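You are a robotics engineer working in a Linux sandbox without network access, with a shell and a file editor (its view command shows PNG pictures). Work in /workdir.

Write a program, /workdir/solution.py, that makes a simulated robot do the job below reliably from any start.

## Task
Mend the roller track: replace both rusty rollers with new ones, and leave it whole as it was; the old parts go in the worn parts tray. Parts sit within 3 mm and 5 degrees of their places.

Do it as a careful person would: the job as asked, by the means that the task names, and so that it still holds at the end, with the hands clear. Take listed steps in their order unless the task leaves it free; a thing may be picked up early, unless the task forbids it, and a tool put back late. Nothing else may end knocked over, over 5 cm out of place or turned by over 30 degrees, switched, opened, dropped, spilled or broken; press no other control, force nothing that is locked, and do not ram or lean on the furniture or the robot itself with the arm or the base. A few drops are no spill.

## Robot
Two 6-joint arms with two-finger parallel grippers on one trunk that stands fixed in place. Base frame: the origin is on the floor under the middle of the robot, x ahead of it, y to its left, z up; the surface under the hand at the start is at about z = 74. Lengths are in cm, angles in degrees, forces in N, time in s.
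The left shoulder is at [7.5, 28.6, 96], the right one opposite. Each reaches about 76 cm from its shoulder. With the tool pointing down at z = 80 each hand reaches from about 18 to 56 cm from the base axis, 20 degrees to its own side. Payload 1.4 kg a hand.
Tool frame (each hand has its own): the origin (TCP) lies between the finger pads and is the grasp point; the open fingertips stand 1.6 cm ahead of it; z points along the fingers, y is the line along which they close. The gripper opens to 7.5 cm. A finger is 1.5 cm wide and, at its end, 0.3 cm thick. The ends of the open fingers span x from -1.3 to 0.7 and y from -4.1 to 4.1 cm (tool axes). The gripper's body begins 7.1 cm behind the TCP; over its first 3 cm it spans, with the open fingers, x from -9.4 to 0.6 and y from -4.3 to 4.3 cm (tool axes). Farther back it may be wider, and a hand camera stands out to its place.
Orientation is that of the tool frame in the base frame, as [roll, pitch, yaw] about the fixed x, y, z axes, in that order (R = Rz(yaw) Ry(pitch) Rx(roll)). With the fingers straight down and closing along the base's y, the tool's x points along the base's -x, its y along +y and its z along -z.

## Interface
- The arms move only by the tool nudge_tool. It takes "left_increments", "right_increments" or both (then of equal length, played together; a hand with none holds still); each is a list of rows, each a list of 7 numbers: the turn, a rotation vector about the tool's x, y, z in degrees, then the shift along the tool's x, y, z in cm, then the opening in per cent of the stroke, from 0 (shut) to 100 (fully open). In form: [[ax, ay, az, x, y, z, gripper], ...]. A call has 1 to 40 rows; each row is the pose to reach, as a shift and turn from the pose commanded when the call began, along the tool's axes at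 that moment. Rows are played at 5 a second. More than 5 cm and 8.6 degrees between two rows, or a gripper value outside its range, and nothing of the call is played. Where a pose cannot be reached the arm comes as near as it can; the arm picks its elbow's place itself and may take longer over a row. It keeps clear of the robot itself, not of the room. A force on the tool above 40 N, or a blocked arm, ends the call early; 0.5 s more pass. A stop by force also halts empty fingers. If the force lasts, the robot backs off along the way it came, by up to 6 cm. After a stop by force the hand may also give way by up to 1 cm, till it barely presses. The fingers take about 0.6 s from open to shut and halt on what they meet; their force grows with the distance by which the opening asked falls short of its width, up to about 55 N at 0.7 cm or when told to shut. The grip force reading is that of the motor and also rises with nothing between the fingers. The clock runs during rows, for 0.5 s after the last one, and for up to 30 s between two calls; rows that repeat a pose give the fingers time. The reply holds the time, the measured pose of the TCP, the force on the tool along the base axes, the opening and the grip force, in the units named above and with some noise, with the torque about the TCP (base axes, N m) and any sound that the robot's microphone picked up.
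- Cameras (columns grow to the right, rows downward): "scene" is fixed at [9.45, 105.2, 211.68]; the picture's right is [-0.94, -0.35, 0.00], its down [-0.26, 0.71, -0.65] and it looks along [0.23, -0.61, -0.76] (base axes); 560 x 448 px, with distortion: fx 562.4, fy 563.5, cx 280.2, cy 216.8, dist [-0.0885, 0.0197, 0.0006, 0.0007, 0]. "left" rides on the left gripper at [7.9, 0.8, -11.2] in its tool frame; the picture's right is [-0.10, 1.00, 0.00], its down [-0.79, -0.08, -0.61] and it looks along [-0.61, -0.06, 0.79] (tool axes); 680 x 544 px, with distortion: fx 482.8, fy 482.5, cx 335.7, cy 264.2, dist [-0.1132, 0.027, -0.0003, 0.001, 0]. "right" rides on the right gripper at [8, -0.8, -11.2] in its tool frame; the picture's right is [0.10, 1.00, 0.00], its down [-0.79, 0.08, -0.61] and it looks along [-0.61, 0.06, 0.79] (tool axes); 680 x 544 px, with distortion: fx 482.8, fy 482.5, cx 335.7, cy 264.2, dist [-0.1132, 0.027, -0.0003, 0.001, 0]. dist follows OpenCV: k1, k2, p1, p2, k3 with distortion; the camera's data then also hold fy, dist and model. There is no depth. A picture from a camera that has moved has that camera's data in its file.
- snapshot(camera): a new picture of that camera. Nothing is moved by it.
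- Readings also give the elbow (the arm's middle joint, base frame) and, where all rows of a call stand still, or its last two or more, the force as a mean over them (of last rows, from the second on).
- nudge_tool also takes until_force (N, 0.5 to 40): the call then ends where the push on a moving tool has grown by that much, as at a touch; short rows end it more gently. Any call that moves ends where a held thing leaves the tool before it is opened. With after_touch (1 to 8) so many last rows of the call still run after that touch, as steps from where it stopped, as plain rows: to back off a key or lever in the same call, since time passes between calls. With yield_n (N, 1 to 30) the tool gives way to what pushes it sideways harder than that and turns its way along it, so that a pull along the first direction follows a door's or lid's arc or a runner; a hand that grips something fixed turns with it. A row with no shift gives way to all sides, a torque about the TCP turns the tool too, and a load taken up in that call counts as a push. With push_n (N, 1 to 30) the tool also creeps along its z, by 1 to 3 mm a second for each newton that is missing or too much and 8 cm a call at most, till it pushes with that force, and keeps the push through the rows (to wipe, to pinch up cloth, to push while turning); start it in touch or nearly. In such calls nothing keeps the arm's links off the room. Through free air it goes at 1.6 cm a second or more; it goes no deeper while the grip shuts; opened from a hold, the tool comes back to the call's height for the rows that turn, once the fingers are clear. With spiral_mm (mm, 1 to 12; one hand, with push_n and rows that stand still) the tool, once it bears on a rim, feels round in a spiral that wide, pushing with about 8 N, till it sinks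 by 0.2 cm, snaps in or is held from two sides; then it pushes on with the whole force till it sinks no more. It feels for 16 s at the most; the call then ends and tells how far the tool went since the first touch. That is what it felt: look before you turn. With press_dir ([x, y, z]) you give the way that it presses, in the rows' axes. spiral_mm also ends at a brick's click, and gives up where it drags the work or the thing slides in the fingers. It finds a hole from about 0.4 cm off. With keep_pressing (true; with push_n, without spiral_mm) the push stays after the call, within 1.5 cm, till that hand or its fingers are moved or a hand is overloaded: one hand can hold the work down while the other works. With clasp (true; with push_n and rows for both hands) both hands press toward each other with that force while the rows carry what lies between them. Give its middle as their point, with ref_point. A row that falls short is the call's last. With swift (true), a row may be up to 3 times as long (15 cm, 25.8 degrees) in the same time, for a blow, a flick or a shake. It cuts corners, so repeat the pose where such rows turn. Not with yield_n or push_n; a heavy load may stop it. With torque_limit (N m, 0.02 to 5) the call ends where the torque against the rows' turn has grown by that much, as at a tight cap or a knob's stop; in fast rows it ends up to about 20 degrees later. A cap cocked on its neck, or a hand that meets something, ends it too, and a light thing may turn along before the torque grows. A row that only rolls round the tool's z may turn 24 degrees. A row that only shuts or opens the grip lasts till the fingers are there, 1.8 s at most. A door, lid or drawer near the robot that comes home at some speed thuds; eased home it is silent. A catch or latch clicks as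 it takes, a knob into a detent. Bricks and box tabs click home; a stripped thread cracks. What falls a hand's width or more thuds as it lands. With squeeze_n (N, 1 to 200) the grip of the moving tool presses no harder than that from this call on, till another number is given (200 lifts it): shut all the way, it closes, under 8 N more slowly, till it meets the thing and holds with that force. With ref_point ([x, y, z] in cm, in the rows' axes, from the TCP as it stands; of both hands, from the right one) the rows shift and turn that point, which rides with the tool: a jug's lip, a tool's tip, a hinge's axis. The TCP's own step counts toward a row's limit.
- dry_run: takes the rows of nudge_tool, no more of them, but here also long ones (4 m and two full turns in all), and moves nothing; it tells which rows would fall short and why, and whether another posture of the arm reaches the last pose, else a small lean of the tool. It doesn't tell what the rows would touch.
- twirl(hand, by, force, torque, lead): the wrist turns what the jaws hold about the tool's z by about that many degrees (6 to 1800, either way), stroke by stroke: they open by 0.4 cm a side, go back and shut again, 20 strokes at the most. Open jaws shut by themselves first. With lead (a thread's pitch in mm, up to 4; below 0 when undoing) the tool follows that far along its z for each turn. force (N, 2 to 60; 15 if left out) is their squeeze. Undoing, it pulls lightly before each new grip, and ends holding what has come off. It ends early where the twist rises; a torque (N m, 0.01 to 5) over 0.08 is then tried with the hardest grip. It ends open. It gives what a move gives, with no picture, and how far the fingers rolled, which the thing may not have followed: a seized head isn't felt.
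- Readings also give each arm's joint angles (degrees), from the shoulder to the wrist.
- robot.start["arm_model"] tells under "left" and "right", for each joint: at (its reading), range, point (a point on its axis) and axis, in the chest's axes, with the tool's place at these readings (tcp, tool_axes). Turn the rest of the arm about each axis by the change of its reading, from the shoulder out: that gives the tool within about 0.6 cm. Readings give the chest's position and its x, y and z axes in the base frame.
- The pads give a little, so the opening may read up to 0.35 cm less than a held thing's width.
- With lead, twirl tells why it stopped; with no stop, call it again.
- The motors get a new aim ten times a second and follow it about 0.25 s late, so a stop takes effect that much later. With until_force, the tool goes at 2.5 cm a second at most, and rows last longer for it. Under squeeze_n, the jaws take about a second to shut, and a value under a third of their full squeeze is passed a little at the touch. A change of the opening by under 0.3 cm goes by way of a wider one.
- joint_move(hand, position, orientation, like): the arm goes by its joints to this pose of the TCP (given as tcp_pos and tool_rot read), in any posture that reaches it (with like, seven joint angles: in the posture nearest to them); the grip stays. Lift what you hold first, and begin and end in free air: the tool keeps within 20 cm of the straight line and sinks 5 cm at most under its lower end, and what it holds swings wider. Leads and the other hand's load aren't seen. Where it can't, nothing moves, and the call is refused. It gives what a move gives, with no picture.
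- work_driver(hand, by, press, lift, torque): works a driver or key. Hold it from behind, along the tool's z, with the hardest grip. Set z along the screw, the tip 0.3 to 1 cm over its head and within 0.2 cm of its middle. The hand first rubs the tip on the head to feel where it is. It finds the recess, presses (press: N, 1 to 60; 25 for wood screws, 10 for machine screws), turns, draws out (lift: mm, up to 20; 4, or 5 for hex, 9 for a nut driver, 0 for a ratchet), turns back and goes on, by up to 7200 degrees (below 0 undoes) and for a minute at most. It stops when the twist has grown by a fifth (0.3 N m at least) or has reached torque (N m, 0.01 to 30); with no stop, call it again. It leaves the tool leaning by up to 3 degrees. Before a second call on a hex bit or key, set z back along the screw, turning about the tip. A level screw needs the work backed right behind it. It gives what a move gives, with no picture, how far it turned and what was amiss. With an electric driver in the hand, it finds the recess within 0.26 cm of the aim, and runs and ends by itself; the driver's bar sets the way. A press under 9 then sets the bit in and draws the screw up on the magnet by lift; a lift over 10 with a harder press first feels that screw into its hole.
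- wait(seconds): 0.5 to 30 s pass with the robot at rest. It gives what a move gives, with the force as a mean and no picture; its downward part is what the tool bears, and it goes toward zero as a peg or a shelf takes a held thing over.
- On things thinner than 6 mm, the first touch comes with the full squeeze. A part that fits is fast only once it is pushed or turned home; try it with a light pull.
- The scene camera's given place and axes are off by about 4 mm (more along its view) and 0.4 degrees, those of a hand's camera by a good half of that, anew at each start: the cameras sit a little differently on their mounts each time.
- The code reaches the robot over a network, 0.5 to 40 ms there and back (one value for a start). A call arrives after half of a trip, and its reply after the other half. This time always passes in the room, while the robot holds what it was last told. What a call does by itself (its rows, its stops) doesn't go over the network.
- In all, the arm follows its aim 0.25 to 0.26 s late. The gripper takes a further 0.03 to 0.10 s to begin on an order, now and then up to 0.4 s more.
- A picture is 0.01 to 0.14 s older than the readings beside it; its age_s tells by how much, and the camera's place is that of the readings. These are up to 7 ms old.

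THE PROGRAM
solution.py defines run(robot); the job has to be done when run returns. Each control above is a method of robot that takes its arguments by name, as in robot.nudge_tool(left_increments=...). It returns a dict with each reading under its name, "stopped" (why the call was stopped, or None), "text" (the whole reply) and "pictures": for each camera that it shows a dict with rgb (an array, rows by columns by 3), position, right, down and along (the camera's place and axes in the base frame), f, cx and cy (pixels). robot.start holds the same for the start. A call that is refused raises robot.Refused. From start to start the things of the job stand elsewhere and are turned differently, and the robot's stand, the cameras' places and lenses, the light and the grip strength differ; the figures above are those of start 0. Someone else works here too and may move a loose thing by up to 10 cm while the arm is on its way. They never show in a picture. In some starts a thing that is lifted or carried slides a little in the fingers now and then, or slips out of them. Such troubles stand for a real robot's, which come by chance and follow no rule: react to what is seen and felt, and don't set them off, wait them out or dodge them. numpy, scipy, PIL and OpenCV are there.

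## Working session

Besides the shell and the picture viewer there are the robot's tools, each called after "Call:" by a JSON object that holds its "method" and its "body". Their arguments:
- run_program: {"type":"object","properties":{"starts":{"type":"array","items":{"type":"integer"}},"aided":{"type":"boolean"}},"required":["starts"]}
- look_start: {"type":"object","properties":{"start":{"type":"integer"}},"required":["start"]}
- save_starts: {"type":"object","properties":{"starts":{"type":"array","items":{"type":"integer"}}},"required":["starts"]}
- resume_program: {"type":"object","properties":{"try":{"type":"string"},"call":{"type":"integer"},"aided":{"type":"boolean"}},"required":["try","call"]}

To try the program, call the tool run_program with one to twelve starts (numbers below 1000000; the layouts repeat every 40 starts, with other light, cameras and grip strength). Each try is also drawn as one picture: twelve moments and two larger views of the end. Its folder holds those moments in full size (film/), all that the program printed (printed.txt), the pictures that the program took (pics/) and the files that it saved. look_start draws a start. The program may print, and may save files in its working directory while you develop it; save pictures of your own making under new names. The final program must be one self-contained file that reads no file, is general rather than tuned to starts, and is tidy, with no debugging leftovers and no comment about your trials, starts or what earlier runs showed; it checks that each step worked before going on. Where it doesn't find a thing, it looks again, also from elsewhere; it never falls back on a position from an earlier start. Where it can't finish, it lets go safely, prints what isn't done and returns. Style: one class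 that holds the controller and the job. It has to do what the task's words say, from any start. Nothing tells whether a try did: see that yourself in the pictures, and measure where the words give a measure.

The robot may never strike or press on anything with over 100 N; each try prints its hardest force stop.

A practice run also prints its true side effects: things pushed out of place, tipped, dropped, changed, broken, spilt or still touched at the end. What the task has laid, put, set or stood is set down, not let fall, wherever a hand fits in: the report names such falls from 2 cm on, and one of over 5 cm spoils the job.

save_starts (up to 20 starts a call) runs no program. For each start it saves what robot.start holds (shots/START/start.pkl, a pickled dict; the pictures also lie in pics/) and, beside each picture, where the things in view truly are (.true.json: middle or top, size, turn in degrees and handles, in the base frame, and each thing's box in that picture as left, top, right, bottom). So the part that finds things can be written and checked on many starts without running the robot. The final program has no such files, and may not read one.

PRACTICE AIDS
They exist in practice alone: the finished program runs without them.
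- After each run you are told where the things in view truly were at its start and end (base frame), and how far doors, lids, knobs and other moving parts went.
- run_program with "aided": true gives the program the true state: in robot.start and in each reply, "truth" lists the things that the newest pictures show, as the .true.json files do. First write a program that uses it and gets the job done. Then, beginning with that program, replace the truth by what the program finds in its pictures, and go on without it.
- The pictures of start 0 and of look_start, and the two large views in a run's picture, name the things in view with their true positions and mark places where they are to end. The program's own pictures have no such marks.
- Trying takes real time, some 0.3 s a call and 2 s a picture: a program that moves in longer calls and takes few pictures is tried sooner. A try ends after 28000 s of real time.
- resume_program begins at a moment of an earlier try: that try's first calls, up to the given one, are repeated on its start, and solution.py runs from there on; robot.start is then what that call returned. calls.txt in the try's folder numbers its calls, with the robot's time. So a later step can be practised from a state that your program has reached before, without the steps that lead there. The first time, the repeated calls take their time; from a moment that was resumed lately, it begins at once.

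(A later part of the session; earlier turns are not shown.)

Call:
{"method": "run_program", "body": {"starts": [55,59,60,61,62,63,64,65,66,67]}}

```text
start 55: the program ran to its end; ended at 376 s after 193 calls; force stops 0; side effects: none; picture: runs/018_start55/film.png
truly, at the start (base frame, cm): track frame middle [51.0, -18.6, 77.0], turned -81.0 degrees; track roller middle [49.0, -5.5, 77.8], turned -81.0 degrees; track roller middle [42.9, 18.9, 76.8], turned 12.0 degrees; track roller middle [51.0, -18.6, 77.8], turned -81.0 degrees; track roller middle [49.3, 20.3, 76.8], turned 12.0 degrees; track roller middle [53.0, -31.6, 77.8], turned -81.0 degrees; guide rail middle [42.3, -19.9, 79.8], turned -81.0 degrees; guide rail middle [59.8, -17.3, 79.8], turned -81.0 degrees; rusty roller middle [50.0, -12.1, 77.8], turned -81.0 degrees; rusty roller middle [52.0, -25.1, 77.8], turned -81.0 degrees; worn parts tray top [51.8, -53.6, 74.4], turned -101.0 degrees; roller rest middle [52.6, 21.0, 75.6], turned 12.0 degrees; worn parts tray middle [51.8, -53.6, 76.0], turned -101.0 degrees
truly, at the end (base frame, cm): track frame middle [51.0, -18.6, 77.0], turned -81.0 degrees; track roller middle [49.0, -5.6, 77.8], turned -81.0 degrees; track roller middle [49.9, -12.1, 77.8], turned 99.0 degrees; track roller middle [51.0, -18.6, 77.8], turned -81.0 degrees; track roller middle [52.0, -25.1, 77.8], turned 98.0 degrees; track roller middle [53.0, -31.7, 77.8], turned -81.0 degrees; guide rail middle [42.3, -19.9, 79.8], turned -82.0 degrees; guide rail middle [59.8, -17.3, 79.8], turned -81.0 degrees; rusty roller middle [50.4, -57.4, 76.4], turned -101.0 degrees; rusty roller middle [51.7, -50.6, 76.4], turned -101.0 degrees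; worn parts tray top [51.8, -53.6, 74.4], turned -101.0 degrees; worn parts tray middle [51.8, -53.6, 76.0], turned -101.0 degrees; roller rest middle [52.1, 21.0, 75.6], turned 12.0 degrees
Trouble: the right arm stopped: injected
The track is mended and the rusty rollers are in the tray.
END 376.0 55 1

start 59: the program ran to its end; ended at 744 s after 390 calls; force stops 0; side effects: rusty roller on the floor; picture: runs/018_start59/film.png
truly, at the start (base frame, cm): track frame middle [50.1, -8.8, 77.0], turned -79.0 degrees; track roller middle [47.6, 4.2, 77.8], turned -79.0 degrees; track roller middle [38.1, 24.5, 76.8], turned -7.0 degrees; track roller middle [50.1, -8.8, 77.8], turned -79.0 degrees; track roller middle [44.7, 23.7, 76.8], turned -7.0 degrees; track roller middle [52.5, -21.8, 77.8], turned -79.0 degrees; guide rail middle [41.4, -10.4, 79.8], turned -79.0 degrees; guide rail middle [58.8, -7.2, 79.8], turned -79.0 degrees; rusty roller middle [48.9, -2.3, 77.8], turned -79.0 degrees; rusty roller middle [51.3, -15.3, 77.8], turned -79.0 degrees; worn parts tray top [50.7, -39.3, 74.4], turned -98.0 degrees; roller rest middle [48.0, 23.3, 75.6], turned -7.0 degrees; worn parts tray middle [50.7, -39.3, 76.0], turned -98.0 degrees
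truly, at the end (base frame, cm): track frame middle [50.1, -8.8, 77.0], turned -79.0 degrees; track roller middle [47.7, 4.1, 77.8], turned -79.0 degrees; track roller middle [38.1, 24.5, 76.8], turned -7.0 degrees; track roller middle [50.1, -8.8, 77.8], turned -79.0 degrees; track roller middle [44.7, 23.7, 76.8], turned -7.0 degrees; track roller middle [52.5, -21.8, 77.8], turned -79.0 degrees; guide rail middle [33.4, -12.0, 75.2], turned -90.0 degrees; guide rail middle [58.8, -7.2, 79.8], turned -79.0 degrees; rusty roller middle [-86.1, -60.0, 2.0], turned 176.0 degrees; rusty roller middle [40.6, -42.4, 76.0], turned -91.0 degrees; roller rest middle [48.0, 23.3, 75.6], turned -7.0 degrees
Trouble: the right arm stopped: injected
Trouble: the right hand cannot reach there
Trouble: the roller met something in the tray
Trouble: the bench is not clear where it seemed to be
Trouble: the tray was not found
Trouble: the tray was not found
Trouble: the part is not where it was
Trouble: the part is not where it was
Trouble: the part is not where it was
Trouble: the tray was not found
Trouble: the tray was not found
Trouble: the tray was not found
Not done: slot 2 is empty; slot 4 is empty; not every rusty roller is in the tray; the near rail is off
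END 743.6 154 12

start 60: the program ran to its end; ended at 334 s after 155 calls; force stops 0; side effects: none; picture: runs/018_start60/film.png
truly, at the start (base frame, cm): track frame middle [40.7, -8.5, 77.0], turned -102.0 degrees; track roller middle [43.4, 4.4, 77.8], turned -102.0 degrees; track roller middle [40.2, 26.2, 76.8], turned 17.0 degrees; track roller middle [40.7, -8.5, 77.8], turned -102.0 degrees; track roller middle [46.5, 28.2, 76.8], turned 17.0 degrees; track roller middle [38.1, -21.4, 77.8], turned -102.0 degrees; guide rail middle [32.1, -6.7, 79.8], turned -102.0 degrees; guide rail middle [49.4, -10.3, 79.8], turned -102.0 degrees; rusty roller middle [42.1, -2.0, 77.8], turned -102.0 degrees; rusty roller middle [39.4, -15.0, 77.8], turned -102.0 degrees; worn parts tray top [52.8, -40.9, 74.4], turned -76.0 degrees; roller rest middle [49.7, 29.2, 75.6], turned 17.0 degrees; worn parts tray middle [52.8, -40.9, 76.0], turned -76.0 degrees
truly, at the end (base frame, cm): track frame middle [40.7, -8.5, 77.0], turned -102.0 degrees; track roller middle [43.4, 4.5, 77.8], turned -102.0 degrees; track roller middle [42.2, -2.1, 77.8], turned 78.0 degrees; track roller middle [40.8, -8.4, 77.8], turned -102.0 degrees; track roller middle [39.4, -14.9, 77.8], turned 78.0 degrees; track roller middle [38.1, -21.4, 77.8], turned -102.0 degrees; guide rail middle [32.1, -6.7, 79.8], turned -101.0 degrees; guide rail middle [49.4, -10.3, 79.8], turned -102.0 degrees; rusty roller middle [52.7, -44.9, 76.4], turned -75.0 degrees; rusty roller middle [51.0, -38.1, 76.4], turned -75.0 degrees; worn parts tray top [52.8, -40.9, 74.4], turned -76.0 degrees; worn parts tray middle [52.8, -40.9, 76.0], turned -76.0 degrees; roller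 rest middle [48.8, 28.9, 75.6], turned 17.0 degrees
Trouble: the left arm stopped: injected
The track is mended and the rusty rollers are in the tray.
END 333.9 45 1

start 61: the program ran to its end; ended at 509 s after 196 calls; force stops 4, the hardest at 40 N; side effects: none; picture: runs/018_start61/film.png
truly, at the start (base frame, cm): track frame middle [48.2, -6.5, 77.0], turned -114.0 degrees; track roller middle [53.7, 5.5, 77.8], turned -114.0 degrees; track roller middle [36.9, 33.5, 76.8], turned -11.0 degrees; track roller middle [48.2, -6.5, 77.8], turned -114.0 degrees; track roller middle [43.3, 32.3, 76.8], turned -11.0 degrees; track roller middle [42.8, -18.5, 77.8], turned -114.0 degrees; guide rail middle [40.2, -2.8, 79.8], turned -114.0 degrees; guide rail middle [56.3, -10.1, 79.8], turned -114.0 degrees; rusty roller middle [50.9, -0.5, 77.8], turned -114.0 degrees; rusty roller middle [45.5, -12.5, 77.8], turned -114.0 degrees; worn parts tray top [54.3, -40.6, 74.4], turned -79.0 degrees; roller rest middle [46.7, 31.6, 75.6], turned -11.0 degrees; worn parts tray middle [54.3, -40.6, 76.0], turned -79.0 degrees
truly, at the end (base frame, cm): track frame middle [48.2, -6.5, 77.0], turned -114.0 degrees; track roller middle [53.7, 5.6, 77.8], turned -114.0 degrees; track roller middle [36.8, 33.6, 76.8], turned -11.0 degrees; track roller middle [48.2, -6.4, 77.8], turned -114.0 degrees; track roller middle [48.4, 15.8, 76.0], turned -74.0 degrees; track roller middle [42.8, -18.5, 77.8], turned -114.0 degrees; guide rail middle [33.0, 0.6, 75.2], turned -113.0 degrees; guide rail middle [56.3, -10.1, 79.8], turned -114.0 degrees; rusty roller middle [54.3, -44.1, 76.4], turned -78.0 degrees; rusty roller middle [53.0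, -37.4, 76.4], turned -78.0 degrees; worn parts tray top [54.3, -40.7, 74.4], turned -79.0 degrees; roller rest middle [46.5, 31.7, 75.6], turned -11.0 degrees; worn parts tray middle [54.3, -40.7, 76.0], turned -79.0 degrees
Trouble: the left arm stopped: injected
Trouble: the fingers met something on their way down
Trouble: the fingers met something on their way down
Trouble: the right arm stopped: stopped in row 6 (right hand): the force on the tool passed its limit at 40 N (the readings are from after the stop); the commanded pose is now the measured one
Trouble: the fingers met something on their way down
Trouble: the fingers met something on their way down
Trouble: the right arm stopped: stopped in row 6 (right hand): the force on the tool passed its limit at 40 N (the readings are from after the stop); the commanded pose is now the measured one
Trouble: the right arm stopped: stopped in row 3 (right hand): the force on the tool passed its limit at 40 N (the readings are from after the stop); the commanded pose is now the measured one
Trouble: the right arm stopped: stopped in row 3 (right hand): the force on the tool passed its limit at 40 N (the readings are from after the stop); the commanded pose is now the measured one
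Trouble: the fingers met something on their way down
Trouble: the fingers met something on their way down
Trouble: the fingers met something on their way down
Not done: slot 2 is empty; slot 4 is empty; the near rail is off
END 509.4 50 12

start 62: the program ran to its end; ended at 526 s after 250 calls; force stops 0; side effects: none; picture: runs/018_start62/film.png
truly, at the start (base frame, cm): track frame middle [51.3, -17.4, 77.0], turned -76.0 degrees; track roller middle [48.2, -4.6, 77.8], turned -76.0 degrees; track roller middle [44.1, 15.6, 76.8], turned 29.0 degrees; track roller middle [51.3, -17.4, 77.8], turned -76.0 degrees; track roller middle [49.9, 18.8, 76.8], turned 29.0 degrees; track roller middle [54.4, -30.2, 77.8], turned -76.0 degrees; guide rail middle [42.7, -19.5, 79.8], turned -76.0 degrees; guide rail middle [59.9, -15.3, 79.8], turned -76.0 degrees; rusty roller middle [49.8, -11.0, 77.8], turned -76.0 degrees; rusty roller middle [52.9, -23.8, 77.8], turned -76.0 degrees; worn parts tray top [61.1, -49.7, 74.4], turned -99.0 degrees; roller rest middle [52.9, 20.5, 75.6], turned 29.0 degrees
truly, at the end (base frame, cm): track frame middle [51.3, -17.4, 77.0], turned -76.0 degrees; track roller middle [48.2, -4.6, 77.8], turned -76.0 degrees; track roller middle [49.8, -11.0, 77.8], turned 104.0 degrees; track roller middle [51.3, -17.5, 77.8], turned -76.0 degrees; track roller middle [52.9, -23.8, 77.8], turned 104.0 degrees; track roller middle [54.4, -30.3, 77.8], turned -76.0 degrees; guide rail middle [42.7, -19.5, 79.8], turned -76.0 degrees; guide rail middle [59.9, -15.3, 79.8], turned -76.0 degrees; rusty roller middle [60.8, -54.3, 76.4], turned -99.0 degrees; rusty roller middle [60.8, -47.6, 76.4], turned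 81.0 degrees; worn parts tray top [62.3, -50.9, 74.4], turned -100.0 degrees; roller rest middle [51.7, 20.7, 75.6], turned 28.0 degrees; worn parts tray middle [62.3, -50.9, 76.0], turned -100.0 degrees
Trouble: the right arm stopped: injected
Trouble: the fingers met something on their way down
Trouble: the right hand cannot reach there
Trouble: the right hand cannot reach there
Trouble: the left arm stopped: stopped in row 9 (left hand): the held thing left the tool; the commanded pose is now the measured one
The track is mended and the rusty rollers are in the tray.
END 525.9 69 5

start 63: the program ran to its end; ended at 298 s after 149 calls; force stops 0; side effects: none; picture: runs/018_start63/film.png
truly, at the start (base frame, cm): track frame middle [42.2, 0.6, 77.0], turned -77.0 degrees; track roller middle [39.2, 13.5, 77.8], turned -77.0 degrees; track roller middle [39.2, 40.7, 76.8], turned -20.0 degrees; track roller middle [42.2, 0.6, 77.8], turned -77.0 degrees; track roller middle [45.4, 38.5, 76.8], turned -20.0 degrees; track roller middle [45.3, -12.2, 77.8], turned -77.0 degrees; guide rail middle [33.6, -1.4, 79.8], turned -77.0 degrees; guide rail middle [50.8, 2.7, 79.8], turned -77.0 degrees; rusty roller middle [40.7, 7.1, 77.8], turned -77.0 degrees; rusty roller middle [43.7, -5.8, 77.8], turned -77.0 degrees; worn parts tray top [54.8, -34.1, 74.4], turned -90.0 degrees; roller rest middle [48.6, 37.3, 75.6], turned -20.0 degrees; worn parts tray middle [54.8, -34.1, 76.0], turned -90.0 degrees; leaflet middle [71.5, -1.0, 87.3], turned -103.0 degrees
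truly, at the end (base frame, cm): track frame middle [42.2, 0.6, 77.0], turned -77.0 degrees; track roller middle [39.1, 13.5, 77.8], turned -77.0 degrees; track roller middle [40.8, 7.1, 77.8], turned -77.0 degrees; track roller middle [42.2, 0.7, 77.8], turned -77.0 degrees; track roller middle [43.8, -5.7, 77.8], turned -77.0 degrees; track roller middle [45.2, -12.2, 77.8], turned -77.0 degrees; guide rail middle [50.8, 2.7, 79.8], turned -77.0 degrees; rusty roller middle [53.8, -38.2, 76.4], turned -90.0 degrees; rusty roller middle [54.1, -31.1, 76.4], turned -90.0 degrees; roller rest middle [47.8, 37.5, 75.6], turned -20.0 degrees; worn parts tray middle [54.8, -34.1, 76.0], turned -90.0 degrees
Trouble: the right arm stopped: injected
The track is mended and the rusty rollers are in the tray.
END 298.4 44 1

start 64: the program ran to its end; ended at 1331 s after 575 calls; force stops 0; side effects: track roller on the floor; picture: runs/018_start64/film.png
truly, at the start (base frame, cm): track frame middle [51.4, -5.3, 77.0], turned -91.0 degrees; track roller middle [51.6, 7.9, 77.8], turned -91.0 degrees; track roller middle [43.3, 30.9, 76.8], turned -10.0 degrees; track roller middle [51.4, -5.3, 77.8], turned -91.0 degrees; track roller middle [49.8, 29.7, 76.8], turned -10.0 degrees; track roller middle [51.2, -18.5, 77.8], turned -91.0 degrees; guide rail middle [42.5, -5.2, 79.8], turned -91.0 degrees; guide rail middle [60.2, -5.4, 79.8], turned -91.0 degrees; rusty roller middle [51.5, 1.3, 77.8], turned -91.0 degrees; rusty roller middle [51.3, -11.9, 77.8], turned -91.0 degrees; worn parts tray top [45.3, -42.0, 74.4], turned -94.0 degrees; worn parts tray middle [45.3, -42.0, 76.0], turned -94.0 degrees; roller rest middle [53.2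, 29.1, 75.6], turned -10.0 degrees
truly, at the end (base frame, cm): track frame middle [51.4, -5.3, 77.0], turned -91.0 degrees; track roller middle [51.6, 7.9, 77.8], turned -91.0 degrees; track roller middle [51.4, -11.9, 77.8], turned 89.0 degrees; track roller middle [51.4, -5.3, 77.8], turned -91.0 degrees; track roller middle [51.2, -18.5, 77.8], turned -91.0 degrees; guide rail middle [34.6, -5.4, 75.2], turned -91.0 degrees; guide rail middle [60.2, -5.4, 79.8], turned -91.0 degrees; rusty roller middle [44.5, -45.7, 76.4], turned -93.0 degrees; rusty roller middle [43.9, -38.8, 76.4], turned -93.0 degrees; worn parts tray top [45.3, -42.0, 74.4], turned -94.0 degrees; worn parts tray middle [45.3, -42.0, 76.0], turned -94.0 degrees; roller rest middle [52.9, 29.2, 75.6], turned -10.0 degrees
Trouble: the left arm stopped: injected
Trouble: a new roller was not found
Trouble: a new roller was not found
Trouble: a new roller was not found
Trouble: a new roller was not found
Trouble: a new roller was not found
Trouble: a new roller was not found
Trouble: a new roller was not found
Trouble: a new roller was not found
Trouble: a new roller was not found
Trouble: a new roller was not found
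Trouble: a new roller was not found
Not done: slot 2 is empty; the near rail is off
END 1330.9 247 12

start 65: the program ran to its end; ended at 365 s after 172 calls; force stops 0; side effects: none; picture: runs/018_start65/film.png
truly, at the start (base frame, cm): track frame middle [48.9, -6.9, 77.0], turned -94.0 degrees; track roller middle [49.8, 6.3, 77.8], turned -94.0 degrees; track roller middle [41.8, 22.5, 76.8], turned 16.0 degrees; track roller middle [48.9, -6.9, 77.8], turned -94.0 degrees; track roller middle [48.2, 24.2, 76.8], turned 16.0 degrees; track roller middle [48.0, -20.0, 77.8], turned -94.0 degrees; guide rail middle [40.1, -6.3, 79.8], turned -94.0 degrees; guide rail middle [57.7, -7.5, 79.8], turned -94.0 degrees; rusty roller middle [49.4, -0.3, 77.8], turned -94.0 degrees; rusty roller middle [48.4, -13.5, 77.8], turned -94.0 degrees; worn parts tray top [46.6, -43.2, 74.4], turned -118.0 degrees; roller rest middle [51.4, 25.1, 75.6], turned 16.0 degrees; worn parts tray middle [46.6, -43.2, 76.0], turned -118.0 degrees
truly, at the end (base frame, cm): track frame middle [48.9, -6.9, 77.0], turned -94.0 degrees; track roller middle [49.8, 6.2, 77.8], turned -94.0 degrees; track roller middle [49.5, -0.3, 77.8], turned 86.0 degrees; track roller middle [48.9, -6.9, 77.8], turned -94.0 degrees; track roller middle [48.5, -13.4, 77.8], turned -94.0 degrees; track roller middle [48.0, -20.1, 77.8], turned -94.0 degrees; guide rail middle [40.1, -6.3, 79.8], turned -94.0 degrees; guide rail middle [57.7, -7.5, 79.8], turned -94.0 degrees; rusty roller middle [43.9, -46.1, 76.4], turned -117.0 degrees; rusty roller middle [47.5, -39.6, 76.4], turned -117.0 degrees; worn parts tray top [46.6, -43.2, 74.4], turned -118.0 degrees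; worn parts tray middle [46.6, -43.2, 76.0], turned -118.0 degrees; roller rest middle [50.7, 25.0, 75.6], turned 15.0 degrees
Trouble: the right arm stopped: injected
The track is mended and the rusty rollers are in the tray.
END 364.5 49 1

start 66: the program ran to its end; ended at 357 s after 169 calls; force stops 0; side effects: none; picture: runs/018_start66/film.png
truly, at the start (base frame, cm): track frame middle [51.0, -5.3, 77.0], turned -86.0 degrees; track roller middle [50.0, 7.8, 77.8], turned -86.0 degrees; track roller middle [42.9, 25.1, 76.8], turned 19.0 degrees; track roller middle [51.0, -5.3, 77.8], turned -86.0 degrees; track roller middle [49.1, 27.2, 76.8], turned 19.0 degrees; track roller middle [52.1, -18.5, 77.8], turned -86.0 degrees; guide rail middle [42.2, -6.0, 79.8], turned -86.0 degrees; guide rail middle [59.9, -4.7, 79.8], turned -86.0 degrees; rusty roller middle [50.5, 1.2, 77.8], turned -86.0 degrees; rusty roller middle [51.6, -11.9, 77.8], turned -86.0 degrees; worn parts tray top [53.0, -37.3, 74.4], turned -83.0 degrees; roller rest middle [52.3, 28.3, 75.6], turned 19.0 degrees; worn parts tray middle [53.0, -37.3, 76.0], turned -83.0 degrees
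truly, at the end (base frame, cm): track frame middle [51.0, -5.3, 77.0], turned -86.0 degrees; track roller middle [50.0, 7.8, 77.8], turned -86.0 degrees; track roller middle [50.6, 1.2, 77.8], turned 95.0 degrees; track roller middle [51.1, -5.4, 77.8], turned -86.0 degrees; track roller middle [51.6, -11.9, 77.8], turned 94.0 degrees; track roller middle [52.1, -18.5, 77.8], turned -86.0 degrees; guide rail middle [42.2, -6.0, 79.8], turned -85.0 degrees; guide rail middle [59.9, -4.7, 79.8], turned -86.0 degrees; rusty roller middle [52.8, -42.2, 76.4], turned -81.0 degrees; rusty roller middle [51.6, -35.3, 76.4], turned -84.0 degrees; worn parts tray middle [53.2, -38.1, 76.0], turned -83.0 degrees; roller rest middle [52.0, 28.3, 75.6], turned 19.0 degrees
Trouble: the right arm stopped: injected
The track is mended and the rusty rollers are in the tray.
END 357.1 48 1

start 67: the program ran to its end; ended at 407 s after 188 calls; force stops 0; side effects: none; picture: runs/018_start67/film.png
truly, at the start (base frame, cm): track frame middle [46.0, -13.0, 77.0], turned -54.0 degrees; track roller middle [38.2, -2.3, 77.8], turned -54.0 degrees; track roller middle [33.5, 20.1, 76.8], turned -2.0 degrees; track roller middle [46.0, -13.0, 77.8], turned -54.0 degrees; track roller middle [40.1, 19.8, 76.8], turned -2.0 degrees; track roller middle [53.7, -23.7, 77.8], turned -54.0 degrees; guide rail middle [38.8, -18.2, 79.8], turned -54.0 degrees; guide rail middle [53.1, -7.9, 79.8], turned -54.0 degrees; rusty roller middle [42.1, -7.7, 77.8], turned -54.0 degrees; rusty roller middle [49.8, -18.4, 77.8], turned -54.0 degrees; worn parts tray top [48.1, -44.8, 74.4], turned -85.0 degrees; roller rest middle [43.5, 19.7, 75.6], turned -2.0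 degrees; worn parts tray middle [48.1, -44.8, 76.0], turned -85.0 degrees
truly, at the end (base frame, cm): track frame middle [46.0, -13.0, 77.0], turned -54.0 degrees; track roller middle [38.3, -2.4, 77.8], turned -54.0 degrees; track roller middle [49.9, -18.3, 77.8], turned -54.0 degrees; track roller middle [46.0, -13.1, 77.8], turned -54.0 degrees; track roller middle [42.1, -7.7, 77.8], turned -54.0 degrees; track roller middle [53.7, -23.8, 77.8], turned -54.0 degrees; guide rail middle [38.8, -18.2, 79.8], turned -54.0 degrees; guide rail middle [53.1, -7.9, 79.8], turned -54.0 degrees; rusty roller middle [48.4, -48.6, 76.4], turned -85.0 degrees; rusty roller middle [47.4, -41.6, 76.4], turned -84.0 degrees; worn parts tray top [48.1, -44.8, 74.4], turned -85.0 degrees; worn parts tray middle [48.1, -44.8, 76.0], turned -85.0 degrees; roller rest middle [42.3, 19.8, 75.6], turned -1.0 degrees
Trouble: the left arm stopped: injected
Trouble: the part is not where it was
The track is mended and the rusty rollers are in the tray.
END 406.5 56 2
```

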